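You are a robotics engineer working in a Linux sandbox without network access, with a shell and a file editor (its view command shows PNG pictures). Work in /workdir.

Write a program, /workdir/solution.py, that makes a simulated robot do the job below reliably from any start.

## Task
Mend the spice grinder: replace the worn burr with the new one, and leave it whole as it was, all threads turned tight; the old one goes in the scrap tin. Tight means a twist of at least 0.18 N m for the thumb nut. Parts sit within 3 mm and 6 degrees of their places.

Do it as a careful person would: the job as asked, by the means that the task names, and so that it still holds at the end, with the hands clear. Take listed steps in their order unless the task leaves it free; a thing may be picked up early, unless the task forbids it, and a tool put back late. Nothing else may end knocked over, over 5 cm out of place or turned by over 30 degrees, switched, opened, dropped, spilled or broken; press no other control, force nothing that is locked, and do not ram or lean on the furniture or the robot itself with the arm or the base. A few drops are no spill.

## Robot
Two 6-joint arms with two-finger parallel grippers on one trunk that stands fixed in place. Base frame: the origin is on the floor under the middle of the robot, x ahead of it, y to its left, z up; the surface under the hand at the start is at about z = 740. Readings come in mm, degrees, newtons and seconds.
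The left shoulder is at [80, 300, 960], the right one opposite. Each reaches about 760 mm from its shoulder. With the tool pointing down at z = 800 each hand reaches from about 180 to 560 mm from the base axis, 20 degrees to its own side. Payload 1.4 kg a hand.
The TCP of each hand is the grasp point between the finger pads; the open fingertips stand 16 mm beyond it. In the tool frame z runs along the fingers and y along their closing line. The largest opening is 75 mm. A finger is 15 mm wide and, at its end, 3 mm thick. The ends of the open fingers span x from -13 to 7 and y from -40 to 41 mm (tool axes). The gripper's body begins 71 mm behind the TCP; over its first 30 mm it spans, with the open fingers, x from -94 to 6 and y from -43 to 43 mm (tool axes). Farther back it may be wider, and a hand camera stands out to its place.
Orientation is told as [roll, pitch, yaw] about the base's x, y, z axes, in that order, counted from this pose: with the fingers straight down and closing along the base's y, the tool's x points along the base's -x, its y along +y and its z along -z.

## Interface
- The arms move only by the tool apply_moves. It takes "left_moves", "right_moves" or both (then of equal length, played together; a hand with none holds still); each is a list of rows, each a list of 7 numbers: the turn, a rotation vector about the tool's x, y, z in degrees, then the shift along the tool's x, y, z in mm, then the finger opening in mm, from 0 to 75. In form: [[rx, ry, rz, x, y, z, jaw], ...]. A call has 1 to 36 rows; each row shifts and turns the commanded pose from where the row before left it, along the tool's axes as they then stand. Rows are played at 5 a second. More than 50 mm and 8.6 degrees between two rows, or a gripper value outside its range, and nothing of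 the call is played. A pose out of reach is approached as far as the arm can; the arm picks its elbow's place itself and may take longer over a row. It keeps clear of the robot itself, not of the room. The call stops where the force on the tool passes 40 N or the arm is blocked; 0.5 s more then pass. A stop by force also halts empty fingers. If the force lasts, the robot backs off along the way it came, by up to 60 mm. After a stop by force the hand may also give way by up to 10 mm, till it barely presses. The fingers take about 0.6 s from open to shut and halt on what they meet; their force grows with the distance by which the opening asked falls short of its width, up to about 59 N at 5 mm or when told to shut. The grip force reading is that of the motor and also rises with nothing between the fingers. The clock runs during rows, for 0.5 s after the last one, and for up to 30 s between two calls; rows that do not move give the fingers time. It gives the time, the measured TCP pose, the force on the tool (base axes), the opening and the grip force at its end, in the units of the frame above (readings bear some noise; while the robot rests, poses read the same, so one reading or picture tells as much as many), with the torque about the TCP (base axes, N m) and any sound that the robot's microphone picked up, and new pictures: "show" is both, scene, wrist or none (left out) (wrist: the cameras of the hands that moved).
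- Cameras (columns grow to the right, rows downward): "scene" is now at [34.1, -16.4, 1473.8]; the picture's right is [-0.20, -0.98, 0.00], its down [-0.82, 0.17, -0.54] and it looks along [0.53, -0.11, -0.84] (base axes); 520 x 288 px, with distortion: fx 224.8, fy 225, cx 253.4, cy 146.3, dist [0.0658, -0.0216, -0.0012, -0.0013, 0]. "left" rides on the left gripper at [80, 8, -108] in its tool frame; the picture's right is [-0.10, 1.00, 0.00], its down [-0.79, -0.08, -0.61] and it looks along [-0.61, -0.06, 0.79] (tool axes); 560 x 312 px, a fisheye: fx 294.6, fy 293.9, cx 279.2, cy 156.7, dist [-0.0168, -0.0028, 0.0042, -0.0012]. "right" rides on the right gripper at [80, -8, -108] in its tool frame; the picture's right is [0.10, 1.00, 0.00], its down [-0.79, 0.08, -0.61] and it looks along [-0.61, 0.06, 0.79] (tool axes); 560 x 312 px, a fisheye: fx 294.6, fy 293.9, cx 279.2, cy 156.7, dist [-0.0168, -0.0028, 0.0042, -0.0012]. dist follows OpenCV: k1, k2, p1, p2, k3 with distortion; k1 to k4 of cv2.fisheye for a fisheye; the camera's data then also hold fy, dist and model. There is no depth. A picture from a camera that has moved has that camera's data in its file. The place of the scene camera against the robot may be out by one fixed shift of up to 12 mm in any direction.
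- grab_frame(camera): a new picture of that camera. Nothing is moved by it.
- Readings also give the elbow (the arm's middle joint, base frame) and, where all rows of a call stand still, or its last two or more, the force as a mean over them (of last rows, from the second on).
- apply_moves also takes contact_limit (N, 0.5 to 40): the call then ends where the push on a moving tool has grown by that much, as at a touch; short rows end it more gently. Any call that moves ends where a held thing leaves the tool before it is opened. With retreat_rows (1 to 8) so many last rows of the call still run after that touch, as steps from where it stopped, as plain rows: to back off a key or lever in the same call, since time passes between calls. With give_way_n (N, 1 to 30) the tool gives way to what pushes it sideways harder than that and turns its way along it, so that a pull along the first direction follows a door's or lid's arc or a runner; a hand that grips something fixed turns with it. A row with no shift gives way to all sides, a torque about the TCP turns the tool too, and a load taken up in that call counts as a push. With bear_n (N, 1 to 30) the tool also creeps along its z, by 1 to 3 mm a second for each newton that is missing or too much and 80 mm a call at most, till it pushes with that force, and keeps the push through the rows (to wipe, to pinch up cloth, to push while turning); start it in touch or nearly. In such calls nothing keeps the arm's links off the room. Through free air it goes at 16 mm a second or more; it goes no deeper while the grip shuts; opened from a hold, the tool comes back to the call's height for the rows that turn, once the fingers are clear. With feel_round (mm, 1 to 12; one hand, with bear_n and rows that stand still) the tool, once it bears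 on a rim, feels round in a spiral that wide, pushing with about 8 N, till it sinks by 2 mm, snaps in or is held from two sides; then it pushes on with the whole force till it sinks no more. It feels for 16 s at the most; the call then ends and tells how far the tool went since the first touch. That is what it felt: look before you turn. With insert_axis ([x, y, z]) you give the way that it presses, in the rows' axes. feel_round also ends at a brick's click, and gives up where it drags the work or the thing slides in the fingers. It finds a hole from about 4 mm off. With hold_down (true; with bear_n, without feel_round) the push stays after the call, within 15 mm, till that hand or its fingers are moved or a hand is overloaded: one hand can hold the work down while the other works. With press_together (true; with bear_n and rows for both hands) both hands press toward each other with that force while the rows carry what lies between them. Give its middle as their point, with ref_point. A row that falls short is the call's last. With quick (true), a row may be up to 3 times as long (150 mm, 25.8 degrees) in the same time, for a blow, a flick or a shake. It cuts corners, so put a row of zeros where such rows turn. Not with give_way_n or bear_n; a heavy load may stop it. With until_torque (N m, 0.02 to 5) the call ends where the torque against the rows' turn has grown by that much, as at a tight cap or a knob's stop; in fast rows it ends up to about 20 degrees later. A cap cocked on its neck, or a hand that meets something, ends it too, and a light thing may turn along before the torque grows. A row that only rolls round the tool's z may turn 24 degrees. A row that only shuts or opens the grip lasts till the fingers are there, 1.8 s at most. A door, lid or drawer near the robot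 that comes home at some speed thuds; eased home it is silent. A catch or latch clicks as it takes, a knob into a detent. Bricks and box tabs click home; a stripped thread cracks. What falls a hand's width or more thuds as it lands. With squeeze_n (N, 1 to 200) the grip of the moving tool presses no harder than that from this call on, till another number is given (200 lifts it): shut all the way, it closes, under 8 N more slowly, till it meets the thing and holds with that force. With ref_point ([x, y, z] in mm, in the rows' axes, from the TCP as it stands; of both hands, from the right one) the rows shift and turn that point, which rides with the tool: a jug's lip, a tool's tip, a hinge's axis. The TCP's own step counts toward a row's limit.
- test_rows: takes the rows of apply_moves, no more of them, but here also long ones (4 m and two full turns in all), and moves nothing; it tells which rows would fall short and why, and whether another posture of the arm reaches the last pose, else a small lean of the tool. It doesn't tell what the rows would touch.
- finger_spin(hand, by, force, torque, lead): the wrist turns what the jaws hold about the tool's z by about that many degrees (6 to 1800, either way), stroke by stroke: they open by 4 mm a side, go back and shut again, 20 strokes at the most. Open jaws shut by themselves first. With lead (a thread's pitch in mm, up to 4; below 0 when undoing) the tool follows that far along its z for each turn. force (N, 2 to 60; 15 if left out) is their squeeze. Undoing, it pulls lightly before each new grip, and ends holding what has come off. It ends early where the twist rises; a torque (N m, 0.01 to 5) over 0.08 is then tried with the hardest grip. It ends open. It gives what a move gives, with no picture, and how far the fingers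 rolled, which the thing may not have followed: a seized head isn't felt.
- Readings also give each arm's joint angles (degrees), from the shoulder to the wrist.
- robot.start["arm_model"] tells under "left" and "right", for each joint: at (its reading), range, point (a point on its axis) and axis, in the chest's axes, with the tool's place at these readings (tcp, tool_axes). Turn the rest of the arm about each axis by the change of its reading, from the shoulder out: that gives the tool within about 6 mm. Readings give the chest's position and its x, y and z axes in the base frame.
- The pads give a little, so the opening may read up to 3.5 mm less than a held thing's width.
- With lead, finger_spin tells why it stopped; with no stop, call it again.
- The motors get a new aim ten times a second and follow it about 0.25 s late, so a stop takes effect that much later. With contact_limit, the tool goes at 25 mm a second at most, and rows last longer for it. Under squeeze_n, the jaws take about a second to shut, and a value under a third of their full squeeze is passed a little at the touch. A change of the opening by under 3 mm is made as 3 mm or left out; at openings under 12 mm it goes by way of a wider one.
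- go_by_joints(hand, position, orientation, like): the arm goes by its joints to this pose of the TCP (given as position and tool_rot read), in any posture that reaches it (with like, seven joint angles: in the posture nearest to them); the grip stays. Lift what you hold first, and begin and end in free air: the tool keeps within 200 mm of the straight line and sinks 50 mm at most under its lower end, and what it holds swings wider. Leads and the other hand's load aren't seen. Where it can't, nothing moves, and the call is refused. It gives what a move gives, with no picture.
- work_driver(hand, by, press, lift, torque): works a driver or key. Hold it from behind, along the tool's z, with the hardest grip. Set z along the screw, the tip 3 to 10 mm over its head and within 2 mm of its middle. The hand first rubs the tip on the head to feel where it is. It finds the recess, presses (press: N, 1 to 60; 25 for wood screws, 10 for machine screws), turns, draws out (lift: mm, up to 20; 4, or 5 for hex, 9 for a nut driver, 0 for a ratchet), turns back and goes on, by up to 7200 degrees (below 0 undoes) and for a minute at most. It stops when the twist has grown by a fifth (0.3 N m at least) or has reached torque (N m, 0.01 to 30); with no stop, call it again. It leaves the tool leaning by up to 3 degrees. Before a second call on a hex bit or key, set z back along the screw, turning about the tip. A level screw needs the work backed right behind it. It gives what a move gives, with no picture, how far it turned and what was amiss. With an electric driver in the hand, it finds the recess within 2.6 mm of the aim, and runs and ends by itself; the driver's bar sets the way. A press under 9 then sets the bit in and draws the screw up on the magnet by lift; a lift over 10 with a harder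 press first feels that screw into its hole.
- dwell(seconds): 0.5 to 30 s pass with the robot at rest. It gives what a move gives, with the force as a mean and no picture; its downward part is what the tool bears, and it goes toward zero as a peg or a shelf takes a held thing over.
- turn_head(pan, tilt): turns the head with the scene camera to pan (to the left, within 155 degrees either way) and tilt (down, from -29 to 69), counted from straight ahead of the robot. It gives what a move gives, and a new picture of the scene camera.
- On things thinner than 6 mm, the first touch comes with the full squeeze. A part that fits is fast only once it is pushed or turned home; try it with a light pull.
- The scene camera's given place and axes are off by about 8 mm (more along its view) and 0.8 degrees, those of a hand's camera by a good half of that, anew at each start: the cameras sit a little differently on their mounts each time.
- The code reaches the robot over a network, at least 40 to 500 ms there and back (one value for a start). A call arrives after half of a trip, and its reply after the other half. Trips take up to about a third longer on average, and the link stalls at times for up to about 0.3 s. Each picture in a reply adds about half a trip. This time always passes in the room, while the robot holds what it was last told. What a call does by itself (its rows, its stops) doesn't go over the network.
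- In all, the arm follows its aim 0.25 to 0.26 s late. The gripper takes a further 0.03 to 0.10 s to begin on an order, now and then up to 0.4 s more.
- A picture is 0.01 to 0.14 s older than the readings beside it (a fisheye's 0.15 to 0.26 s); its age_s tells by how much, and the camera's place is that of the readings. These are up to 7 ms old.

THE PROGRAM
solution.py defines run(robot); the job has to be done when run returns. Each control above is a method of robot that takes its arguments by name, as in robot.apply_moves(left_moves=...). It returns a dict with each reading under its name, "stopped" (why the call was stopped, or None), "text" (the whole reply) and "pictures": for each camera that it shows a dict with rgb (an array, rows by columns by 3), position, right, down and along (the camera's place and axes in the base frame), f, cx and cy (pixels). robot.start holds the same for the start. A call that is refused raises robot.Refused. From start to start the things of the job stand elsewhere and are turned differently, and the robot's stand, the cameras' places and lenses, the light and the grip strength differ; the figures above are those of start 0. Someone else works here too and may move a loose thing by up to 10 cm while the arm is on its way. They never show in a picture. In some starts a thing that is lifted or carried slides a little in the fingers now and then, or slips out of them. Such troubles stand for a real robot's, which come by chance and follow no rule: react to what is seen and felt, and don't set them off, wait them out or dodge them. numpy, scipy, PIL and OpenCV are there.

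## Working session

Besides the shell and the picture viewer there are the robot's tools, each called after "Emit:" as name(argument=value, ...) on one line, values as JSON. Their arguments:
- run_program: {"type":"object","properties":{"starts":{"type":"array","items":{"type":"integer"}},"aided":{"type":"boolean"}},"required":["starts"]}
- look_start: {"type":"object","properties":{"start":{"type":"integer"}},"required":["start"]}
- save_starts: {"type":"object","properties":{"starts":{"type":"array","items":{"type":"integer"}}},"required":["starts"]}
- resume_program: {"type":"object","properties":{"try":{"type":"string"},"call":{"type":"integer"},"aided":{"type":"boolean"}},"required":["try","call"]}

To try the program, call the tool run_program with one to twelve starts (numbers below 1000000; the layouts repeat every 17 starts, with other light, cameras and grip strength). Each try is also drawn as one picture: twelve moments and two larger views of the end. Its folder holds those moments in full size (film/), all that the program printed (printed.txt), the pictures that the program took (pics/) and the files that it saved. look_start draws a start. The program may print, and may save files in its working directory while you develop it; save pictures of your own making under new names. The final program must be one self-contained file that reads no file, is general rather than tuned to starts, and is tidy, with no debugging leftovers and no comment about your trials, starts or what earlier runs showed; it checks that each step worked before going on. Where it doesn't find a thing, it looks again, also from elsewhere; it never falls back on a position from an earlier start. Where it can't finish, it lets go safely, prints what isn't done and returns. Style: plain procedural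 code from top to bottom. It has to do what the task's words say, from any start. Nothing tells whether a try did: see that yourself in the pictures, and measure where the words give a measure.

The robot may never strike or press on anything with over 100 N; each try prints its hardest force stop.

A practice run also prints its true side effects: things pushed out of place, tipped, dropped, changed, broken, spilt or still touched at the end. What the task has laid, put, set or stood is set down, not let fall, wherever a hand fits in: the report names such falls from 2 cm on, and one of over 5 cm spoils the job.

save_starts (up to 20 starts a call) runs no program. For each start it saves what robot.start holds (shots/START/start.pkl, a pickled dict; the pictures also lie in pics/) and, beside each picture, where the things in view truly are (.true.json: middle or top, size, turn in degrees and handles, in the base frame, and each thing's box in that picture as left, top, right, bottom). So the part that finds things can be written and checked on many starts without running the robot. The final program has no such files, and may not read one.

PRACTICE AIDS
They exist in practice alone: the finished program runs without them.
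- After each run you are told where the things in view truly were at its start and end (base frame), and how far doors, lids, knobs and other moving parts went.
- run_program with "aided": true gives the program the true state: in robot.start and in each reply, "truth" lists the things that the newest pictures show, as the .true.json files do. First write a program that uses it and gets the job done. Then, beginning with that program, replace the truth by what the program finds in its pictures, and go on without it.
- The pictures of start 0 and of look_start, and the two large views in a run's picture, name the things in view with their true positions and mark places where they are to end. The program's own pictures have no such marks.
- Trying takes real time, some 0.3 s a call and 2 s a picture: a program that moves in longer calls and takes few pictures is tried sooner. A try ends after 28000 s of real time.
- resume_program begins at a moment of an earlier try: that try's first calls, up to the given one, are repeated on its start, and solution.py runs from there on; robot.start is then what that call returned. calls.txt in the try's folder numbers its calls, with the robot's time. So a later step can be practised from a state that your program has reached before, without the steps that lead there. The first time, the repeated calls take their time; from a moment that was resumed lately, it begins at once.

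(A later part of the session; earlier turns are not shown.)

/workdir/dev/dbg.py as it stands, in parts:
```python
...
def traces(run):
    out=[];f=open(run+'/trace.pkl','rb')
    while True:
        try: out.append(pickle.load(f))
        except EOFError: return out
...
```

```bash
cd /workdir/runs/013_start0; ls | head -20; ls | wc -l; grep -v -E '^\s+(travel|settle|grinder|grip|nut|part|lift|hover)' log.txt | cut -c1-260 | tail -130
```

```text
calls.txt
cp_low.pkl
cp_new_burr.pkl
cp_off_burr.pkl
cp_off_crank.pkl
cp_off_hopper.pkl
cp_off_ring.pkl
cp_on_crank.pkl
cp_on_hopper.pkl
cp_on_new_burr.pkl
cp_on_nut.pkl
cp_on_ring.pkl
cp_stud.pkl
cp_unscrew.pkl
film
film.png
log.txt
o001.jpg
o002.jpg
o003.jpg
389
242.4 undo 12 w 24.6 34.6 F None T [-0.2, 0.26, -0.08]  base [418, -255, 828] y-116 t0 | nut [424, -258, 920] y93 t0
256.2 undo 13 w 24.6 34.5 F None T [-0.18, 0.24, -0.09]  base [418, -255, 828] y-116 t0 | nut [424, -258, 920] y-113 t0
273.3 undo 14 w 24.6 34.7 F None T [-0.08, -0.01, -0.06]  base [418, -255, 828] y-116 t0 | nut [423, -258, 921] y43 t1
  spot [343.16 -94.28 740.  ] 60.386491135460936
287.8 down w 24.6 34.0 F [0.34, -0.5, 2.57] T [-0.03, 0.02, -0.06]  base [418, -255, 828] y-116 t0 | nut [347, -98, 749] y-3 t0
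===== off crank t 291.2 view 25 bias [-0.27 -0.44  0.04 -0.22  0.13  0.12]
CHECKPOINT off_crank call 138
303.7 gripped w 21.6 35.0 F [-0.8, -0.25, 3.2] T [0.01, -0.03, 0.01]  base [418, -255, 828] y-116 t0 | crank [408, -289, 908] y-116 t4
  spot [441.62 -61.54 740.  ] 56.46534669315209
320.0 down w 21.6 35.2 F [-0.5, -0.42, 2.67] T [-0.01, 0.11, -0.03]  base [418, -255, 828] y-116 t0 | crank [460, -96, 758] y-58 t1
===== off hopper t 323.4 view 30 bias [-0.02 -0.1  -0.58  0.37  0.25  0.32]
CHECKPOINT off_hopper call 158
338.4 gripped w 18.8 34.8 F [-0.33, -0.25, -1.53] T [0.04, -0.05, -0.06]  base [418, -255, 828] y-116 t0 | hopper [423, -258, 855] y-116 t1
  spot [369.32  -1.3  740.  ] 45.94240904147341
357.4 down w 18.8 34.2 F [0.36, -1.04, 2.89] T [-0.03, 0.15, 0.1]  base [418, -255, 828] y-116 t0 | hopper [374, -7, 777] y-79 t1
===== off ring t 360.8 view 35 bias [-0.06 -0.29 -0.4   0.03  0.15  0.11]
CHECKPOINT off_ring call 181
374.3 gripped w 44.5 35.8 F [-0.5, 0.33, 2.27] T [-0.08, 0.0, -0.06]  base [418, -255, 828] y-116 t0 | ring [423, -257, 827] y-116 t0
  spot [ 339.86 -474.87  740.  ] 36.11305137298871
392.3 down w 44.5 36.1 F [0.72, -0.02, 1.21] T [0.08, 0.11, 0.1]  base [418, -255, 828] y-116 t0 | ring [343, -474, 756] y-155 t2
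===== off burr t 395.6 view 40 bias [-0.03 -0.44 -0.46  1.08  0.15  0.11]
CHECKPOINT off_burr call 201
407.5 gripped w 31.9 33.8 F [0.39, 1.1, 2.83] T [-0.04, 0.1, -0.06]  base [418, -255, 828] y-116 t0 | worn burr [423, -258, 824] y-117 t0
  tin 45 0 [539.53  83.63 768.5 ]
428.7 in tin w 31.9 34.3 F [0.8, 0.1, 2.19] T [-0.05, 0.09, 0.08]  base [418, -255, 828] y-116 t0 | worn burr [547, 81, 757] y-85 t0
===== new burr t 432.9 view 46 bias [-0.33 -0.04 -1.12  0.63  0.16  0.01]
CHECKPOINT new_burr call 224
===== on new burr t 447.6 view 49 bias [-0.33 -0.36 -0.38  0.37 -0.01  0.05]
CHECKPOINT on_new_burr call 230
457.3 gripped w 31.9 34.2 F [-2.75, 2.24, 2.42] T [0.03, 0.09, 0.05]  base [418, -255, 828] y-116 t0 | new burr [411, -535, 762] y-35 t0
  down 96.0 [-0.42 -0.8  -0.7  -0.37  0.06 -0.33]
478.9 down w 31.9 33.6 F [0.32, -0.65, 2.22] T [0.03, 0.08, -0.06]  base [418, -255, 828] y-116 t0 | new burr [423, -260, 919] y6 t1
  down 74.0 [ 0.15 -0.12  0.95 -0.15 -0.11 -0.02]
481.6 down w 31.9 34.0 F [0.32, 0.33, 2.36] T [0.0, 0.06, -0.03]  base [418, -255, 828] y-116 t0 | new burr [423, -259, 899] y6 t1
  down 3.5 [ 0.41 -0.07 -1.55 -0.17 -0.02 -0.02]
486.8 down w 31.9 33.9 F [0.54, 1.1, 2.49] T [-0.02, 0.07, -0.07]  base [418, -255, 828] y-116 t0 | new burr [423, -259, 826] y7 t1
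490.5 fitted w 45.9 0.0 F [-0.55, 0.62, -3.37] T [0.02, -0.06, -0.04]  base [418, -255, 828] y-116 t0 | new burr [423, -259, 824] y6 t0 | ring [343, -474, 755] y-155 t0 | hopper [373, -7, 777] y-79 t0 | crank [460, -96, 758] y-59 t0 | nut [347, -98, 749] y-3 t
===== on ring t 490.5 view 60 bias [-0.22 -0.43 -0.34  0.67  0.05 -0.03]
CHECKPOINT on_ring call 265
510.4 gripped w 44.5 34.0 F [2.27, -1.45, -1.62] T [0.03, 0.11, 0.05]  base [418, -255, 828] y-116 t0 | ring [343, -473, 755] y-155 t0
  down 96.0 [ 0.58  0.17 -0.66 -0.02 -0.    0.14]
531.4 down w 44.5 33.9 F [0.27, 0.82, 1.21] T [-0.01, 0.1, 0.01]  base [418, -255, 828] y-116 t0 | ring [423, -257, 922] y-116 t1
  down 74.0 [ 1.49 -1.05 -0.22 -0.11 -0.21 -0.38]
534.2 down w 44.5 33.8 F [0.39, 0.04, 0.87] T [-0.04, 0.12, 0.05]  base [418, -255, 828] y-116 t0 | ring [424, -258, 900] y-117 t1
  down -1.0 [ 0.75  1.11  1.76 -0.03 -0.41  0.18]
539.6 down w 44.5 33.6 F [-0.96, -0.43, 2.94] T [-0.06, 0.11, -0.07]  base [418, -255, 828] y-116 t0 | ring [424, -259, 827] y-117 t1
543.2 fitted w 58.5 0.1 F [-0.56, -0.97, -2.97] T [0.01, 0.01, -0.04]  base [418, -255, 828] y-116 t0 | new burr [423, -259, 824] y6 t0 | ring [424, -259, 827] y-117 t0 | hopper [373, -7, 777] y-79 t0 | crank [460, -96, 758] y-59 t0 | nut [347, -98, 749] y-3 t
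===== on hopper t 543.2 view 71 bias [-0.15 -0.48 -0.32  0.04  0.07 -0.17]
CHECKPOINT on_hopper call 306
560.6 gripped w 18.8 34.2 F [2.97, 1.74, -0.44] T [-0.07, 0.09, 0.01]  base [418, -255, 828] y-116 t0 | hopper [374, -8, 777] y-79 t0
  down 90.0 [-0.85 -0.01 -0.32  0.02  0.15 -0.02]
585.1 down w 18.8 34.0 F [0.94, 0.22, -0.05] T [-0.01, 0.07, -0.06]  base [418, -255, 828] y-116 t0 | hopper [422, -258, 945] y-116 t0
  down 68.0 [-0.65  0.43  0.57  0.05 -0.05 -0.02]
587.9 down w 18.8 34.0 F [0.22, 0.04, 0.37] T [0.0, 0.08, -0.03]  base [418, -255, 828] y-116 t0 | hopper [423, -258, 924] y-116 t0
  down -1.0 [ 0.67  0.47  1.28  0.05 -0.05 -0.02]
593.0 down w 18.8 33.7 F [0.36, 0.04, 0.37] T [0.0, 0.12, -0.06]  base [418, -255, 828] y-116 t0 | hopper [424, -258, 855] y-116 t0
596.6 fitted w 32.8 0.0 F [-0.87, 0.19, -3.01] T [0.0, -0.06, -0.03]  base [418, -255, 828] y-116 t0 | new burr [423, -259, 824] y6 t0 | ring [424, -259, 827] y-117 t0 | hopper [424, -258, 855] y-116 t0 | crank [460, -96, 758] y-59 t0 | nut [347, -98, 749] y-3
===== on crank t 596.6 view 84 bias [-0.56 -0.25 -0.35  0.18  0.12 -0.25]
CHECKPOINT on_crank call 349
616.9 gripped w 21.0 30.5 F [3.2, 1.65, -0.39] T [-0.02, -0.05, -0.02]  base [418, -255, 828] y-116 t0 | crank [460, -96, 758] y-59 t0
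  down 16.0 [ 0.11 -0.04  2.83  0.04 -0.29  0.04]
644.7 down w 21.0 30.1 F [0.08, -0.32, 1.42] T [0.04, 0.08, 0.06]  base [418, -255, 828] y-116 t0 | crank [408, -289, 929] y-116 t1
  down -6.0 [-0.19 -0.34  2.87  0.08 -0.42 -0.02]
647.2 down w 21.0 30.6 F [0.47, -0.14, 1.61] T [0.01, 0.07, 0.04]  base [418, -255, 828] y-116 t0 | crank [408, -289, 912] y-116 t1
  down -1.0 [ 0.39  0.29  2.82  0.14 -0.54 -0.07]
649.0 down w 21.0 30.5 F [-3.65, -1.59, -0.8] T [0.06, 0.02, 0.0]  base [418, -255, 828] y-116 t0 | crank [408, -289, 912] y-116 t1
652.5 fitted w 36.1 0.0 F [-0.05, -0.62, -3.01] T [0.02, 0.0, 0.04]  base [418, -255, 828] y-116 t0 | new burr [423, -259, 824] y6 t0 | ring [424, -259, 827] y-117 t0 | hopper [424, -258, 855] y-116 t0 | crank [408, -290, 908] y-116 t5 | nut [347, -98, 749] y-
===== on nut t 652.5 view 96 bias [-0.63 -0.48 -0.51  0.23  0.06 -0.24]
CHECKPOINT on_nut call 397
666.4 gripped w 24.9 31.4 F [-0.79, 0.34, 2.29] T [-0.03, -0.01, 0.01]  base [418, -255, 828] y-116 t0 | nut [346, -96, 749] y-4 t0
714.6 on stud w 24.9 31.1 F [1.98, -1.05, 6.11] T [-0.1, -0.06, 0.05]  base [418, -255, 828] y-116 t0 | nut [424, -258, 920] y41 t0
CHECKPOINT stud call 446
720.6 screw 0 w 24.6 31.1 F [-3.92, -3.17, -1.07] T [0.09, 0.08, 0.09]  base [418, -255, 828] y-116 t0 | nut [424, -258, 920] y-115 t0
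737.8 screw 1 w 24.9 17.0 F [-5.37, -2.75, 0.16] T [0.08, 0.12, 0.06]  base [418, -255, 828] y-116 t0 | nut [424, -258, 920] y91 t0
752.6 screw 2 w 24.9 15.7 F [-5.59, -2.77, -0.07] T [0.08, 0.11, 0.04]  base [418, -255, 828] y-116 t0 | nut [424, -258, 919] y-63 t0
769.6 screw 3 w 25.2 17.9 F [-5.47, -2.97, -0.58] T [0.05, 0.15, 0.05]  base [418, -255, 828] y-116 t0 | nut [424, -258, 919] y144 t0
786.8 screw 4 w 25.2 17.6 F [-5.82, -2.89, 0.06] T [0.04, 0.12, 0.06]  base [418, -255, 828] y-116 t0 | nut [424, -258, 918] y-10 t0
804.4 screw 5 w 25.2 17.1 F [-4.86, -3.18, 0.02] T [0.07, 0.17, 0.09]  base [418, -255, 828] y-116 t0 | nut [424, -258, 918] y-167 t0
818.9 screw 6 w 24.9 16.6 F [-5.3, -2.7, -0.23] T [0.12, 0.12, 0.05]  base [418, -255, 828] y-116 t0 | nut [424, -258, 917] y37 t0
835.2 screw 7 w 24.9 16.2 F [-5.11, -2.64, -0.18] T [0.11, 0.17, 0.05]  base [418, -255, 828] y-116 t0 | nut [424, -258, 917] y-117 t0
851.2 screw 8 w 24.9 16.0 F [-5.3, -2.74, 0.03] T [0.02, 0.17, 0.09]  base [418, -255, 828] y-116 t0 | nut [424, -258, 917] y91 t0
865.7 screw 9 w 24.9 16.5 F [-5.94, -2.93, 0.06] T [0.06, 0.12, 0.05]  base [418, -255, 828] y-116 t0 | nut [424, -258, 916] y-62 t0
880.3 screw 10 w 25.2 16.2 F [-5.59, -2.84, -0.14] T [0.04, 0.17, 0.07]  base [418, -255, 828] y-116 t0 | nut [424, -258, 916] y144 t0
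895.9 screw 11 w 25.2 17.2 F [-4.91, -2.76, 0.01] T [0.03, 0.15, 0.08]  base [418, -255, 828] y-116 t0 | nut [424, -258, 915] y-12 t0
CHECKPOINT low call 528
907.0 tighten 0 -10 w 25.2 12.2 F [4.75, -0.99, 1.52] T [0.0, 0.03, 0.13]  base [418, -255, 828] y-116 t0 | nut [424, -258, 915] y-22 t0
909.2 tighten 0 -20 w 25.2 12.2 F [4.47, -0.81, 1.8] T [0.02, -0.15, 0.08]  base [418, -255, 828] y-116 t0 | nut [424, -258, 915] y-32 t0
911.5 tighten 0 -30 w 25.2 12.2 F [4.35, -1.28, 1.51] T [0.03, -0.09, 0.09]  base [418, -255, 828] y-116 t0 | nut [424, -258, 915] y-42 t0
913.6 tighten 0 -40 w 25.2 12.2 F [4.09, -0.6, 1.6] T [-0.09, -0.09, 0.09]  base [418, -255, 828] y-116 t0 | nut [424, -258, 915] y-51 t0
915.8 tighten 0 -50 w 25.2 12.8 F [4.75, -0.06, 1.95] T [-0.06, -0.07, 0.12]  base [418, -255, 828] y-116 t0 | nut [424, -258, 915] y-61 t0
918.0 tighten 0 -60 w 25.2 11.7 F [4.47, -0.59, 1.69] T [0.0, -0.06, 0.08]  base [418, -255, 828] y-116 t0 | nut [424, -258, 915] y-71 t0
920.2 tighten 0 -70 w 25.2 11.8 F [3.93, -0.22, 1.38] T [-0.08, 0.03, 0.11]  base [418, -255, 828] y-116 t0 | nut [424, -258, 915] y-82 t0
922.4 tighten 0 -80 w 25.2 12.3 F [-3.52, -0.7, -0.09] T [-0.06, 0.02, 0.12]  base [418, -255, 828] y-116 t0 | nut [424, -258, 915] y-91 t0
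924.6 tighten 0 -90 w 25.2 12.5 F [-4.03, -1.47, 0.12] T [0.0, 0.04, 0.11]  base [418, -255, 828] y-116 t0 | nut [424, -258, 915] y-102 t0
926.8 tighten 0 -100 w 25.2 12.5 F [-4.96, -1.79, -0.09] T [-0.02, -0.04, 0.08]  base [418, -255, 828] y-116 t0 | nut [424, -258, 915] y-111 t0
929.0 tighten 0 -110 w 25.2 11.4 F [-5.3, -2.54, -0.02] T [0.04, -0.13, 0.09]  base [418, -255, 828] y-116 t0 | nut [424, -258, 915] y-122 t0
931.2 tighten 0 -120 w 25.2 12.2 F [-4.89, -2.66, 0.09] T [-0.04, 0.09, 0.04]  base [418, -255, 828] y-116 t0 | nut [424, -258, 915] y-131 t0
933.4 tighten 0 -130 w 25.5 12.4 F [-4.45, -2.71, -0.14] T [-0.02, 0.13, 0.05]  base [418, -255, 828] y-116 t0 | nut [424, -258, 915] y-141 t0
935.6 tighten 0 -140 w 25.5 12.4 F [-4.86, -3.32, -0.23] T [-0.01, 0.13, 0.11]  base [418, -255, 828] y-116 t0 | nut [424, -258, 915] y-151 t0
937.8 tighten 0 -150 w 25.5 12.2 F [-5.04, -3.04, -0.09] T [0.07, -0.09, 0.07]  base [418, -255, 828] y-116 t0 | nut [424, -258, 915] y-161 t0
948.7 tighten 1 -10 w 25.5 11.9 F [5.75, -0.97, 1.11] T [0.04, -0.08, 0.06]  base [418, -255, 828] y-116 t0 | nut [424, -258, 915] y-171 t0
950.9 tighten 1 -20 w 25.5 11.6 F [5.04, -1.11, 1.23] T [0.02, 0.06, 0.07]  base [418, -255, 828] y-116 t0 | nut [424, -258, 915] y178 t0
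953.1 tighten 1 -30 w 25.5 12.2 F [5.14, -1.08, 1.02] T [0.05, -0.05, 0.13]  base [418, -255, 828] y-116 t0 | nut [424, -258, 915] y169 t0
955.3 tighten 1 -40 w 25.5 12.0 F [4.43, -0.73, 0.93] T [-0.03, -0.1, 0.1]  base [418, -255, 828] y-116 t0 | nut [424, -258, 915] y159 t0
957.5 tighten 1 -50 w 25.5 11.6 F [5.25, -0.48, 0.97] T [0.0, -0.04, 0.05]  base [418, -255, 828] y-116 t0 | nut [424, -258, 915] y149 t0
959.7 tighten 1 -60 w 25.5 11.8 F [4.37, -0.67, 0.98] T [-0.05, 0.02, 0.12]  base [418, -255, 828] y-116 t0 | nut [424, -258, 915] y139 t0
961.9 tighten 1 -70 w 25.5 11.6 F [4.54, 0.16, 0.92] T [-0.06, 0.01, 0.1]  base [418, -255, 828] y-116 t0 | nut [424, -258, 915] y129 t0
964.1 tighten 1 -80 w 25.5 11.8 F [5.75, 0.34, 0.25] T [-0.1, 0.15, 0.15]  base [418, -255, 828] y-116 t0 | nut [424, -258, 915] y119 t0
966.3 tighten 1 -90 w 25.5 12.0 F [-4.56, -1.76, 0.0] T [-0.05, 0.03, 0.09]  base [418, -255, 828] y-116 t0 | nut [424, -258, 915] y109 t0
968.5 tighten 1 -100 w 25.5 11.7 F [-4.96, -2.1, -0.03] T [0.02, 0.02, 0.12]  base [418, -255, 828] y-116 t0 | nut [424, -258, 915] y99 t0
970.7 tighten 1 -110 w 25.5 11.9 F [-4.06, -2.19, 0.1] T [0.01, 0.11, 0.13]  base [418, -255, 828] y-116 t0 | nut [424, -258, 915] y89 t0
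972.8 tighten 1 -120 w 25.5 11.9 F [-4.43, -2.91, -0.22] T [0.01, 0.13, 0.1]  base [418, -255, 828] y-116 t0 | nut [424, -258, 915] y79 t0
975.0 tighten 1 -130 w 25.5 12.0 F [-4.94, -3.07, -0.11] T [0.03, 0.11, 0.08]  base [418, -255, 828] y-116 t0 | nut [424, -258, 915] y69 t0
977.2 tighten 1 -140 w 25.5 12.0 F [-4.5, -3.28, -0.17] T [0.02, 0.15, 0.05]  base [418, -255, 828] y-116 t0 | nut [424, -258, 915] y59 t0
979.4 tighten 1 -150 w 25.5 11.6 F [-5.13, -3.24, -0.21] T [0.05, 0.12, 0.09]  base [418, -255, 828] y-116 t0 | nut [424, -258, 914] y49 t0
990.3 tighten 2 -10 w 25.5 11.5 F [4.93, -0.97, 1.83] T [0.05, -0.05, 0.15]  base [418, -255, 828] y-116 t0 | nut [424, -258, 914] y40 t0
992.5 tighten 2 -20 w 25.5 11.6 F [4.47, -1.6, 1.15] T [0.05, -0.05, 0.2]  base [418, -255, 828] y-116 t0 | nut [424, -258, 914] y34 t0
994.7 tighten 2 -30 w 24.9 9.6 F [5.32, -0.9, 0.98] T [0.03, 0.03, 0.13]  base [418, -255, 828] y-116 t0 | nut [424, -258, 914] y34 t0
996.9 tighten 2 -40 w 24.9 9.5 F [5.04, -1.09, 1.14] T [0.05, 0.05, 0.23]  base [418, -255, 828] y-116 t0 | nut [424, -258, 914] y31 t0
999.0 tighten 2 -50 w 25.5 11.4 F [5.5, -1.06, 0.79] T [0.05, 0.08, 0.22]  base [418, -255, 828] y-116 t0 | nut [424, -258, 914] y29 t0
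1001.2 tighten 2 -60 w 25.2 11.8 F [5.08, -0.82, 1.11] T [-0.01, 0.03, 0.2]  base [418, -255, 828] y-116 t0 | nut [424, -258, 914] y29 t0
1003.4 tighten 2 -70 w 24.9 8.1 F [5.54, -0.53, 1.04] T [0.0, 0.07, 0.22]  base [418, -255, 828] y-116 t0 | nut [424, -258, 914] y28 t0
1005.6 tighten 2 -80 w 25.2 11.1 F [4.63, -0.73, 0.43] T [-0.01, -0.04, 0.2]  base [418, -255, 828] y-116 t0 | nut [424, -258, 914] y27 t0
1007.9 tighten 2 -90 w 25.5 11.8 F [-4.05, -1.65, -0.07] T [0.03, -0.02, 0.2]  base [418, -255, 828] y-116 t0 | nut [424, -258, 914] y27 t0
1010.0 tighten 2 -100 w 24.9 9.0 F [-4.56, -2.48, -0.15] T [0.07, -0.03, 0.19]  base [418, -255, 828] y-116 t0 | nut [424, -258, 914] y27 t0
1012.2 tighten 2 -110 w 25.2 10.9 F [-4.62, -2.93, 0.28] T [0.1, 0.0, 0.23]  base [418, -255, 828] y-116 t0 | nut [424, -258, 914] y26 t0
1014.4 tighten 2 -120 w 25.5 12.2 F [-4.79, -2.77, 0.15] T [0.15, -0.04, 0.21]  base [418, -255, 828] y-116 t0 | nut [424, -258, 914] y26 t0
1016.6 tighten 2 -130 w 24.9 9.0 F [-5.0, -3.22, 0.19] T [0.06, 0.01, 0.16]  base [418, -255, 828] y-116 t0 | nut [424, -258, 914] y26 t0
1018.9 tighten 2 -140 w 25.2 11.1 F [-4.73, -2.98, -0.23] T [0.09, 0.07, 0.23]  base [418, -255, 828] y-116 t0 | nut [424, -258, 914] y25 t0
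1021.0 tighten 2 -150 w 25.5 12.3 F [-5.13, -2.63, -0.27] T [0.06, 0.04, 0.21]  base [418, -255, 828] y-116 t0 | nut [424, -258, 914] y25 t0
```

```bash
cd /workdir/runs/013_start10; grep -E 'tighten|screw|stud|strokes' log.txt | sed -E 's/ base \[[^|]*\|//' | cut -c1-200 | tail -70; tail -30 printed.txt; ls ../013_start0 | grep -v -E '^(o|v)[0-9]'; cat ../013_start0/report* 2>/dev/null
```

```text
===== unscrew t 61.0 view 14 bias [ 0.43  0.   -0.11  0.04  0.02  0.21]
CHECKPOINT unscrew call 32
strokes -71.57702067139111 98.42297932860889
906.6 on stud w 24.5 30.3 F [2.03, -0.09, 4.42] T [-0.08, 0.01, 0.04]  nut [438, -210, 920] y-100 t0
CHECKPOINT stud call 514
913.5 screw 0 w 24.5 29.5 F [-4.17, -4.0, -1.42] T [0.01, 0.3, 0.08]  nut [438, -210, 920] y92 t0
939.8 screw 1 w 25.1 19.4 F [-4.36, -2.56, 0.17] T [0.04, 0.21, 0.05]  nut [438, -210, 920] y-78 t0
959.4 screw 2 w 25.1 19.1 F [-4.42, -2.68, -0.14] T [0.02, 0.24, 0.07]  nut [438, -210, 919] y113 t0
978.7 screw 3 w 24.8 20.3 F [-4.19, -2.89, -1.18] T [0.02, 0.19, 0.11]  nut [438, -210, 919] y-57 t0
999.9 screw 4 w 25.1 20.3 F [-4.45, -3.11, -0.18] T [0.07, 0.23, 0.08]  nut [438, -210, 918] y134 t0
1016.4 screw 5 w 25.1 18.6 F [-4.48, -3.24, -0.11] T [0.07, 0.18, 0.06]  nut [438, -210, 918] y-36 t0
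1032.8 screw 6 w 24.8 21.0 F [-4.4, -2.78, -0.12] T [0.03, 0.26, 0.04]  nut [438, -210, 917] y154 t0
1049.2 screw 7 w 25.1 20.1 F [-4.15, -3.05, 0.31] T [0.06, 0.2, 0.07]  nut [438, -210, 917] y-15 t0
1075.5 screw 8 w 25.1 18.9 F [-4.21, -2.3, 0.1] T [0.03, 0.19, 0.09]  nut [438, -210, 916] y178 t0
1092.1 screw 9 w 24.8 19.7 F [-4.07, -3.06, -0.07] T [-0.02, 0.28, 0.11]  nut [438, -210, 916] y6 t0
1109.8 screw 10 w 25.1 19.9 F [-4.23, -2.96, -0.06] T [0.01, 0.23, 0.07]  nut [438, -210, 915] y-162 t0
1126.5 screw 11 w 24.8 18.3 F [-4.76, -3.34, -0.25] T [0.02, 0.12, 0.08]  nut [438, -210, 915] y31 t0
1139.5 tighten 0 -10 w 25.4 8.4 F [5.44, 0.76, 1.56] T [-0.04, -0.08, 0.08]  nut [438, -210, 915] y21 t0
1142.0 tighten 0 -20 w 25.4 8.1 F [5.16, -0.29, 1.19] T [0.02, -0.06, 0.09]  nut [438, -210, 915] y11 t0
1144.7 tighten 0 -30 w 25.4 8.4 F [5.28, -0.49, 1.01] T [0.0, -0.03, 0.08]  nut [438, -210, 915] y1 t0
1147.3 tighten 0 -40 w 25.4 8.6 F [3.82, -0.48, 1.32] T [-0.02, -0.07, 0.13]  nut [438, -210, 915] y-9 t0
1149.9 tighten 0 -50 w 25.4 9.0 F [4.87, 0.22, 1.4] T [-0.04, -0.02, 0.08]  nut [438, -210, 915] y-19 t0
1152.5 tighten 0 -60 w 25.4 8.1 F [4.54, -0.28, 1.91] T [0.0, 0.0, 0.09]  nut [438, -210, 915] y-29 t0
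1155.1 tighten 0 -70 w 25.4 8.8 F [4.24, 0.15, 1.96] T [-0.06, 0.03, 0.12]  nut [438, -210, 915] y-39 t0
1157.7 tighten 0 -80 w 25.4 8.4 F [3.67, 0.53, 2.13] T [-0.1, 0.06, 0.11]  nut [438, -210, 915] y-49 t0
1160.2 tighten 0 -90 w 25.4 8.5 F [-3.18, -1.06, -0.16] T [-0.02, -0.05, 0.07]  nut [438, -210, 915] y-59 t0
1162.8 tighten 0 -100 w 25.4 8.1 F [-4.45, -1.92, -0.69] T [-0.02, 0.0, 0.07]  nut [438, -210, 915] y-69 t0
1165.4 tighten 0 -110 w 25.4 8.3 F [-4.08, -2.1, -0.47] T [0.0, -0.02, 0.08]  nut [438, -210, 915] y-79 t0
1168.0 tighten 0 -120 w 25.4 9.4 F [-4.71, -2.76, -0.66] T [-0.02, -0.02, 0.12]  nut [438, -210, 914] y-89 t0
1170.5 tighten 0 -130 w 25.4 8.8 F [-4.23, -2.44, 0.0] T [-0.02, 0.03, 0.17]  nut [438, -210, 914] y-98 t0
1173.1 tighten 0 -140 w 25.4 8.8 F [-4.28, -3.39, -0.22] T [0.0, 0.0, 0.16]  nut [438, -210, 914] y-103 t0
1175.8 tighten 0 -150 w 25.4 7.2 F [-4.39, -3.5, -0.57] T [0.07, 0.0, 0.13]  nut [438, -210, 914] y-103 t0
1178.4 tighten 0 -160 w 24.8 13.7 F [-4.52, -3.99, 0.04] T [0.04, 0.11, 0.21]  nut [438, -210, 914] y-106 t0
1190.7 tighten 1 -10 w 24.8 14.8 F [5.51, -0.84, 1.58] T [0.05, 0.05, 0.17]  nut [438, -210, 914] y-107 t0
1193.3 tighten 1 -20 w 24.8 14.5 F [4.91, -0.99, 1.64] T [0.05, -0.13, 0.23]  nut [438, -210, 914] y-115 t0
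1195.8 tighten 1 -30 w 25.1 14.6 F [4.64, -1.07, 1.86] T [0.05, -0.05, 0.32]  nut [438, -210, 914] y-123 t0
1198.5 tighten 1 -40 w 25.4 11.1 F [5.07, -0.96, 1.42] T [0.01, 0.06, 0.18]  nut [438, -210, 914] y-124 t0
1201.1 tighten 1 -50 w 25.4 9.4 F [4.86, 0.24, 1.23] T [0.03, 0.01, 0.2]  nut [438, -210, 914] y-124 t0
1203.7 tighten 1 -60 w 25.1 9.1 F [4.64, 0.23, 1.34] T [-0.01, 0.05, 0.23]  nut [438, -210, 914] y-125 t0
1206.3 tighten 1 -70 w 25.4 10.7 F [4.72, -0.06, 1.46] T [-0.03, -0.02, 0.24]  nut [438, -210, 914] y-125 t0
1208.9 tighten 1 -80 w 25.4 10.4 F [3.57, 0.04, 1.25] T [-0.03, 0.0, 0.2]  nut [438, -210, 914] y-125 t0
1211.4 tighten 1 -90 w 25.1 8.9 F [-3.6, -1.53, -0.33] T [-0.05, -0.06, 0.22]  nut [438, -210, 914] y-126 t0
1214.0 tighten 1 -100 w 25.4 11.6 F [-4.52, -2.26, -0.79] T [0.05, -0.07, 0.24]  nut [438, -210, 914] y-126 t0
1216.7 tighten 1 -110 w 25.4 10.8 F [-4.58, -2.58, -1.53] T [0.03, -0.06, 0.24]  nut [438, -210, 914] y-127 t0
1219.3 tighten 1 -120 w 25.1 8.4 F [-3.58, -2.82, -1.03] T [-0.01, -0.01, 0.17]  nut [438, -210, 914] y-127 t0
1221.9 tighten 1 -130 w 25.4 11.2 F [-4.21, -2.77, -0.55] T [0.06, 0.01, 0.25]  nut [438, -210, 914] y-127 t0
1224.5 tighten 1 -140 w 25.4 10.5 F [-4.08, -2.83, -0.41] T [0.01, -0.03, 0.16]  nut [438, -210, 914] y-127 t0
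1227.2 tighten 1 -150 w 24.8 8.5 F [-4.01, -3.39, -0.62] T [0.05, 0.0, 0.14]  nut [438, -210, 914] y-128 t0
1229.8 tighten 1 -160 w 25.4 10.4 F [-4.56, -3.77, -0.32] T [0.03, 0.09, 0.22]  nut [438, -210, 914] y-128 t0
1241.8 tighten 2 -10 w 25.4 10.7 F [5.4, -0.51, 1.78] T [0.03, 0.08, 0.25]  nut [438, -210, 914] y-129 t0
1244.5 tighten 2 -20 w 25.4 11.7 F [5.55, -0.21, 1.48] T [0.07, 0.11, 0.23]  nut [438, -210, 914] y-129 t0
1247.1 tighten 2 -30 w 25.1 9.4 F [5.64, 0.21, 1.0] T [0.01, 0.02, 0.12]  nut [438, -210, 914] y-129 t0
1249.8 tighten 2 -40 w 25.1 10.4 F [5.04, -0.23, 1.31] T [0.01, 0.0, 0.24]  nut [438, -210, 914] y-130 t0
1252.4 tighten 2 -50 w 25.4 11.4 F [4.65, -0.35, 1.31] T [-0.01, 0.0, 0.21]  nut [438, -210, 914] y-130 t0
1255.1 tighten 2 -60 w 25.1 8.8 F [4.79, -0.07, 1.69] T [-0.01, 0.06, 0.16]  nut [438, -210, 914] y-130 t0
1257.7 tighten 2 -70 w 25.1 10.0 F [5.07, 0.34, 0.76] T [-0.07, 0.01, 0.23]  nut [438, -210, 914] y-131 t0
1260.4 tighten 2 -80 w 25.4 11.8 F [4.05, -0.13, 1.02] T [0.02, 0.05, 0.21]  nut [438, -210, 914] y-131 t0
1262.9 tighten 2 -90 w 25.1 9.7 F [-3.91, -1.72, -0.01] T [0.02, -0.09, 0.12]  nut [438, -210, 914] y-131 t0
1265.5 tighten 2 -100 w 25.1 9.5 F [-4.66, -2.22, -0.32] T [0.01, -0.09, 0.26]  nut [438, -210, 914] y-132 t0
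1268.1 tighten 2 -110 w 25.4 12.0 F [-4.16, -2.44, -1.39] T [-0.01, -0.02, 0.25]  nut [438, -210, 914] y-132 t0
1270.6 tighten 2 -120 w 25.1 10.3 F [-4.12, -2.82, -0.98] T [-0.01, -0.02, 0.18]  nut [438, -210, 914] y-132 t0
1273.2 tighten 2 -130 w 25.1 9.5 F [-4.06, -3.19, -1.06] T [-0.01, 0.0, 0.21]  nut [438, -210, 914] y-132 t0
1275.7 tighten 2 -140 w 25.4 11.5 F [-4.05, -3.07, -0.67] T [0.0, 0.04, 0.23]  nut [438, -210, 914] y-133 t0
1278.3 tighten 2 -150 w 25.1 10.3 F [-4.46, -3.5, -0.58] T [0.03, 0.02, 0.17]  nut [438, -210, 914] y-133 t0
1281.0 tighten 2 -160 w 25.1 9.4 F [-4.47, -3.41, -0.47] T [0.11, -0.02, 0.23]  nut [438, -210, 914] y-133 t0
calls.txt
cp_low.pkl
cp_new_burr.pkl
cp_off_burr.pkl
cp_off_crank.pkl
cp_off_hopper.pkl
cp_off_ring.pkl
cp_on_crank.pkl
cp_on_hopper.pkl
cp_on_new_burr.pkl
cp_on_nut.pkl
cp_on_ring.pkl
cp_stud.pkl
cp_unscrew.pkl
film
film.png
log.txt
pics
printed.txt
scene1.pkl
scene1.png
scene2.pkl
scene2.png
solution.py
trace.pkl
```

```bash
cd /workdir/runs; for s in 2 4 8 14; do echo "=========== $s"; tail -22 013_start$s/log.txt | cut -c1-250; tail -5 013_start$s/printed.txt | cut -c1-300; done
```

```text
=========== 2
CHECKPOINT off_hopper call 188
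  travel 18 954.22029640387 [ 538.19 -261.78  918.  ] 14
  grinder 34 0.7 [ 0.29  1.03  0.36  0.06 -0.15  0.08]
  grinder 35 0.72 [ 0.86 -1.3   0.16  0.07 -0.25 -0.16]
  settle 6 [-0.26 -1.07 -0.98  0.01  0.02 -0.3 ]
383.8 gripped w 18.9 32.2 F [-3.44, 0.64, -0.43] T [-0.09, -0.07, 0.02]  base [537, -260, 828] y-121 t0 | hopper [542, -264, 855] y-121 t0
  lift [ 0.33  0.13 -9.7   0.02  0.62  0.  ]
  lift [-6.05 -1.27 -2.61 -0.4   1.53  0.06]
  lift [-2.46  1.34 -0.08  0.18  0.12 -0.2 ]
  settle 0 [-2.46  1.34 -0.08  0.18  0.12 -0.2 ]
  grip 36 0.73 [ 0.64  0.05 -0.62  0.05 -0.22 -0.05] w 18.9
  spot [440.24 -23.74 740.  ] 43.69555133218141
  travel 18 1015.8216089344204 [436.93 -26.33 835.82] 17
  grip 37 0.7 [-0.02  0.04 -0.5  -0.04 -0.17  0.02] w 18.9
401.9 down w 18.9 32.3 F [-0.64, -0.79, 1.81] T [0.0, 0.14, 0.02]  base [537, -260, 828] y-121 t0 | hopper [440, -27, 777] y-89 t1
  part hopper 38 0.64 [ 0.37  0.03  1.19  0.45 -0.23  0.19] [0.34 0.31 0.25 0.21 0.2  1.55]
===== off ring t 405.2 view 38 bias [-0.5  -0.92  0.38  0.11 -0.05 -0.61]
CHECKPOINT off_ring call 214
  travel 18 961.7986856746785 [ 537.19 -261.86  865.  ] 18
  grinder 39 0.7 [0.35 0.12 0.54 0.07 0.12 0.14]
  grinder 40 0.76 [ 0.    0.3   0.59 -0.16  0.12  0.02]
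  settle 6 [-1.69  1.47 -1.33  0.21  0.68  0.19]
    close_on(arm, name, place)
    ~~~~~~~~^^^^^^^^^^^^^^^^^^
  File "/workdir/dev/job.py", line 39, in close_on
    raise Trouble("the fingers missed the %s" % name)
arm.Trouble: the fingers missed the ring
=========== 4
  grinder 94 0.66 [ 0.08 -0.85  0.72  0.08 -0.07 -0.18]
  hover [ 1.55  1.68  8.59  0.1   0.67 -0.18]
  settle 6 [ 1.22 -1.24  1.26 -0.13 -0.12  0.11]
  grip 95 0.71 [-0.51  0.33  0.81 -0.52 -0.07 -0.24] w 21.1
  grinder 95 0.71 [ 0.27 -2.14  0.6  -0.24 -0.11 -0.25]
  hover [ 1.97 -0.83  0.95  0.18 -0.19  0.59]
  settle 6 [-0.26  1.7   0.63  0.2  -0.09  0.09]
  grip 96 0.72 [-0.15  0.05  0.25 -0.13 -0.1  -0.05] w 21.1
  grinder 96 0.71 [ 0.16  1.79  0.97  0.01 -0.17 -0.15]
  hover [ 0.27 -1.47  0.1   0.28 -0.18  0.2 ]
  settle 6 [ 0.16  1.17  0.49  0.06  0.03 -0.16]
  grip 97 0.74 [-0.05 -0.03  0.11 -0.12  0.02 -0.01] w 21.1
  grinder 97 0.72 [ 0.29  0.59  0.53 -0.1  -0.12 -0.2 ]
  hover [-0.04  1.93  0.87  0.15  0.05 -0.09]
  settle 6 [ 0.85 -0.18  1.29 -0.12 -0.13 -0.35]
  down 16.0 [ 0.15 -0.29  0.91 -0.13 -0.14  0.25]
736.5 down w 21.1 30.7 F [0.13, 0.38, 1.77] T [-0.02, 0.1, -0.04]  base [490, -269, 828] y-91 t0 | crank [495, -302, 928] y-90 t1
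  down -6.0 [ 2.51 -0.49 13.16  0.09 -0.75 -0.09]
739.1 down w 21.1 30.3 F [-0.19, 0.18, 9.48] T [-0.07, 0.07, 0.02]  base [490, -269, 828] y-91 t0 | crank [497, -302, 923] y-90 t2
  down -1.0 [ 2.19  1.82 12.98  0.16 -1.15  0.06]
741.5 down w 21.1 30.9 F [-0.53, -0.63, 10.05] T [-0.09, 0.1, 0.0]  base [490, -269, 828] y-91 t0 | crank [497, -302, 923] y-90 t2
  grinder 101 0.3 [-0.45  2.54  1.04  0.28  0.14  0.02]
    see_grinder(arm, bench, look(arm))
    ~~~~~~~~~~~^^^^^^^^^^^^^^^^^^^^^^^
  File "/workdir/dev/see.py", line 172, in see_grinder
    raise Trouble("the grinder is not where it was")
arm.Trouble: the grinder is not where it was
=========== 8
  grip 45 0.79 [-2.71 -0.08 -0.88 -0.02  0.13  0.02] w 31.0
  tin 50 10 [621.6   51.97 767.55]
  travel 10 842.5471107056384 [621.6   51.97 822.55] 12
  grip 46 0.82 [-0.22  0.02  0.26  0.02 -0.07 -0.02] w 31.0
  settle 0 [-1.25 -0.68 -0.57 -0.03  0.49 -0.27]
492.4 in tin w 31.0 31.0 F [-8.23, -4.57, 2.51] T [-0.04, 0.1, -0.04]  base [477, -206, 828] y-125 t0 | worn burr [628, 53, 757] y-102 t5
===== new burr t 497.1 view 48 bias [ 0.07  0.26 -1.63  0.74  0.45 -0.05]
CHECKPOINT new_burr call 252
  travel 10 900.0 [ 560.01 -541.66  820.  ] 26
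  travel 18 820.0 [ 573.78 -510.79  820.  ] 10
  travel 18 800.0 [ 563.47 -524.7   800.  ] 7
  part new burr 51 0.62 [ 4.88 -2.59  2.75  0.08 -0.11 -0.  ] [0.28 0.2  0.18 0.74 0.74 0.99]
===== on new burr t 512.4 view 51 bias [-0.04 -0.08 -1.95  0.14 -0.15  0.16]
CHECKPOINT on_new_burr call 258
  travel 18 786.1266553423815 [ 598.49 -540.74  802.05] 4
  part new burr 52 0.68 [-1.42  0.75  0.24 -0.12 -0.12  0.2 ] [0.58 0.26 0.3  0.46 0.48 1.97]
  part new burr 53 0.64 [-0.82  0.19  0.02 -0.15 -0.09  0.12] [0.63 0.28 0.2  0.45 0.45 1.97]
  settle 6 [ 1.14 -0.2   0.35  0.19 -0.34 -0.07]
  part new burr 54 0.72 [-0.79 -2.14  1.14 -0.04 -0.08  0.01] [0.58 0.27 0.14 0.44 0.43 1.  ]
533.1 gripped w 31.9 31.2 F [1.95, -0.62, -1.62] T [-0.04, 0.0, -0.01]  base [477, -206, 828] y-125 t0 | new burr [601, -539, 762] y40 t0
  grip 55 0.7 [ 0.41 -0.02 -0.15  0.03 -0.18 -0.05] w 31.9
STOPPED stopped in row 7 (right hand): the held thing left the tool; the commanded pose is now the measured one  0.0 | right_joint angles: [-24.1, 55.8, 0.0, 73.1, 9.4, 89.3, 6.0] | right_elbow: [278.0, -396.9, 1108.0] | right joints allow a turn abo
    check_held(arm)
    ~~~~~~~~~~^^^^^
  File "/workdir/dev/job.py", line 53, in check_held
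    raise Trouble("the %s has left the fingers" % arm.held)
arm.Trouble: the new burr has left the fingers
=========== 14
  nut 0.72 [-0.18  0.13 10.3  -0.17 -0.06  0.  ]
  grip 25 0.69 [-0.04 -0.    0.13  0.04  0.14 -0.02] w 24.6
  spot [404.72 -10.75 740.  ] 45.75941364190775
  travel 18 966.0620352124843 [401.78 -13.25 786.06] 18
  grip 26 0.8 [-0.04  0.07 -0.01  0.06  0.03 -0.04] w 24.6
311.4 down w 24.6 33.8 F [0.22, -0.08, 3.25] T [-0.05, 0.06, 0.01]  base [494, -136, 828] y-121 t0 | nut [405, -12, 749] y-96 t0
  part nut 27 0.7 [ 0.3   1.1   0.9   0.06 -0.07 -0.01] [0.57 0.54 0.53 0.47 0.46 1.98]
===== off crank t 315.9 view 27 bias [ 0.01 -0.   -0.32  0.25  0.02 -0.32]
CHECKPOINT off_crank call 140
  travel 18 951.3381844873635 [ 495.29 -134.17  944.4 ] 18
  grinder 28 0.72 [ 0.51 -2.45  0.28 -0.03 -0.08 -0.06]
  grinder 29 0.67 [ 0.84 -2.38  0.25 -0.04 -0.14 -0.05]
  settle 6 [ 0.82  0.08 -0.01  0.06 -0.37 -0.3 ]
337.9 gripped w 21.4 31.3 F [3.38, 1.57, 1.62] T [0.05, 0.01, 0.04]  base [494, -136, 828] y-121 t0 | crank [481, -169, 909] y-121 t4
  lift [ 2.44 -1.4  -2.23 -0.29 -0.61 -0.09]
  lift [ 0.35  0.97 -0.69 -0.16 -0.23 -0.35]
  lift [-3.05 -2.21 -2.08 -0.64  0.92  0.24]
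  settle 3 [-0.54  1.38 -2.48  0.19  0.15  0.09]
  grip 30 0.85 [ 1.34  0.55  0.24 -1.58 -0.05  2.13] w 21.4
  spot [ 409.15 -275.59  740.  ] 46.09070585439767
  travel 18 970.2741170896314 [ 404.86 -275.46  790.27] 15
STOPPED stopped in row 13 (right hand): the held thing left the tool; the commanded pose is now the measured one t_joint angles: [5.6, 7.3, 0.0, 132.8, 8.9, 92.8, 1.2] | right_elbow: [113.2, -295.0, 1221.9] | right joints allow a turn about the tool'
    check_held(arm)
    ~~~~~~~~~~^^^^^
  File "/workdir/dev/job.py", line 53, in check_held
    raise Trouble("the %s has left the fingers" % arm.held)
arm.Trouble: the crank has left the fingers
```

```bash
cd /workdir/runs; ls 013_start8/film 013_start14/film | head -40; cat ../dev/mos.py; python ../dev/mos.py /tmp/a.png 2 1.5 013_start8/v054_right.png 013_start8/v055_right.png 013_start8/v056_right.png 013_start14/v030_right.png 013_start14/v031_right.png 013_start2/v040_right.png; python - <<E
import sys;sys.path.insert(0,'/workdir/dev')
import dbg
for s in (8,14):
    T=dbg.traces('013_start%d'%s)
    for t in T[-3:]:
        print(t['t'],len(t['rows']),t['w'],t['gf'],t['F1']);
    print(T[-1]['text'])
E
```

```text
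013_start14/film:
00_0s.png
01_18s.png
02_49s.png
03_63s.png
04_84s.png
05_108s.png
06_136s.png
07_161s.png
08_196s.png
09_241s.png
10_307s.png
11_352s.png

013_start8/film:
00_0s.png
01_24s.png
02_58s.png
03_77s.png
04_107s.png
05_135s.png
06_181s.png
07_231s.png
08_287s.png
09_357s.png
10_443s.png
11_537s.png
import sys,cv2,numpy as np
# usage: mos.py out cols scale files...
out=sys.argv[1];cols=int(sys.argv[2]);sc=float(sys.argv[3])
ims=[]
for f in sys.argv[4:]:
    im=cv2.imread(f)
    if im is None: continue
    if f.endswith(('_left.png','_right.png')): im=im[::-1,::-1]
    im=cv2.resize(im,None,fx=sc,fy=sc,interpolation=cv2.INTER_CUBIC)
    cv2.putText(im,f.split('/')[-1][:-4],(3,14),cv2.FONT_HERSHEY_SIMPLEX,.5,(0,255,255),1)
    ims.append(im)
H=max(i.shape[0] for i in ims);W=max(i.shape[1] for i in ims)
ims=[cv2.copyMakeBorder(i,0,H-i.shape[0],0,W-i.shape[1],cv2.BORDER_CONSTANT) for i in ims]
while len(ims)%cols: ims.append(ims[0]*0)
cv2.imwrite(out,np.vstack([np.hstack(ims[i:i+cols]) for i in range(0,len(ims),cols)]))
530.9 3 54.0 0.1 [-0.1, 0.5, -2.6]
533.1 1 31.9 31.2 [2.4, -0.8, 0.1]
536.4 8 1.3 0.0 [-1.8, 0.8, 0.3]
t: 536.4
left_position: [397.0, 298.0, 883.4]
left_tool_rot: [0.1, -0.1, -1.0]
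left_contact_force: [0.9, -0.8, -0.3]
left_mean force: [-0.32, -0.06, 0.14]
left_ft_torque: [0.03, -0.03, 0.04]
left_grip_width: 75.0
left_finger_force: 0.1
left_joint angles: [0.4, 26.8, 0.0, 93.6, 59.6, 90.1, -0.6]
left_elbow: [199.0, 299.0, 1196.1]
right_position: [604.9, -536.0, 792.6]
right_tool_rot: [6.0, -41.3, -32.0]
right_contact_force: [-1.8, 0.8, 0.3]
right_mean force: [-0.45, 0.44, -3.24]
right_ft_torque: [-0.02, 0.02, 0.0]
right_grip_width: 1.3
right_finger_force: 0.0
right_joint angles: [-24.1, 55.8, 0.0, 73.1, 9.4, 89.3, 6.0]
right_elbow: [278.0, -396.9, 1108.0]
right joints allow a turn about the tool's z of: [110.0, -120.0]
chest position: [-0.0, -0.1, 960.1]
chest axes: [[1.0, 0.0, 0.0], [0.0, 1.0, 0.0], [0.0, 0.0, 1.0]]
head pan, tilt: [-8.1, 49.0]
stopped in row 7 (right hand): the held thing left the tool; the commanded pose is now the measured one
345.7 3 21.4 31.0 [-0.8, 0.4, -3.1]
347.0 3 21.4 31.1 [5.4, 2.6, 0.6]
351.3 20 0.0 35.3 [-1.2, 0.7, 2.3]
t: 351.3
left_position: [397.2, 301.3, 882.6]
left_tool_rot: [0.6, -0.1, -0.7]
left_contact_force: [-0.3, -0.5, 0.4]
left_ft_torque: [0.03, 0.0, 0.04]
left_grip_width: 75.0
left_finger_force: 0.0
left_joint angles: [0.1, 26.8, 0.0, 93.7, 59.4, 90.6, -0.6]
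left_elbow: [199.1, 300.1, 1196.0]
right_position: [402.0, -273.7, 844.0]
right_tool_rot: [-2.1, -31.0, 4.2]
right_contact_force: [-1.2, 0.7, 2.3]
right_ft_torque: [-0.02, 0.09, 0.02]
right_grip_width: 0.0
right_finger_force: 35.3
right_joint angles: [5.6, 7.3, 0.0, 132.8, 8.9, 92.8, 1.2]
right_elbow: [113.2, -295.0, 1221.9]
right joints allow a turn about the tool's z of: [120.0, -120.0]
chest position: [-0.0, 0.1, 959.8]
chest axes: [[1.0, 0.0, 0.0], [0.0, 1.0, 0.0], [0.0, 0.0, 1.0]]
head pan, tilt: [7.7, 47.2]
heard: thud
stopped in row 13 (right hand): the held thing left the tool; the commanded pose is now the measured one
```

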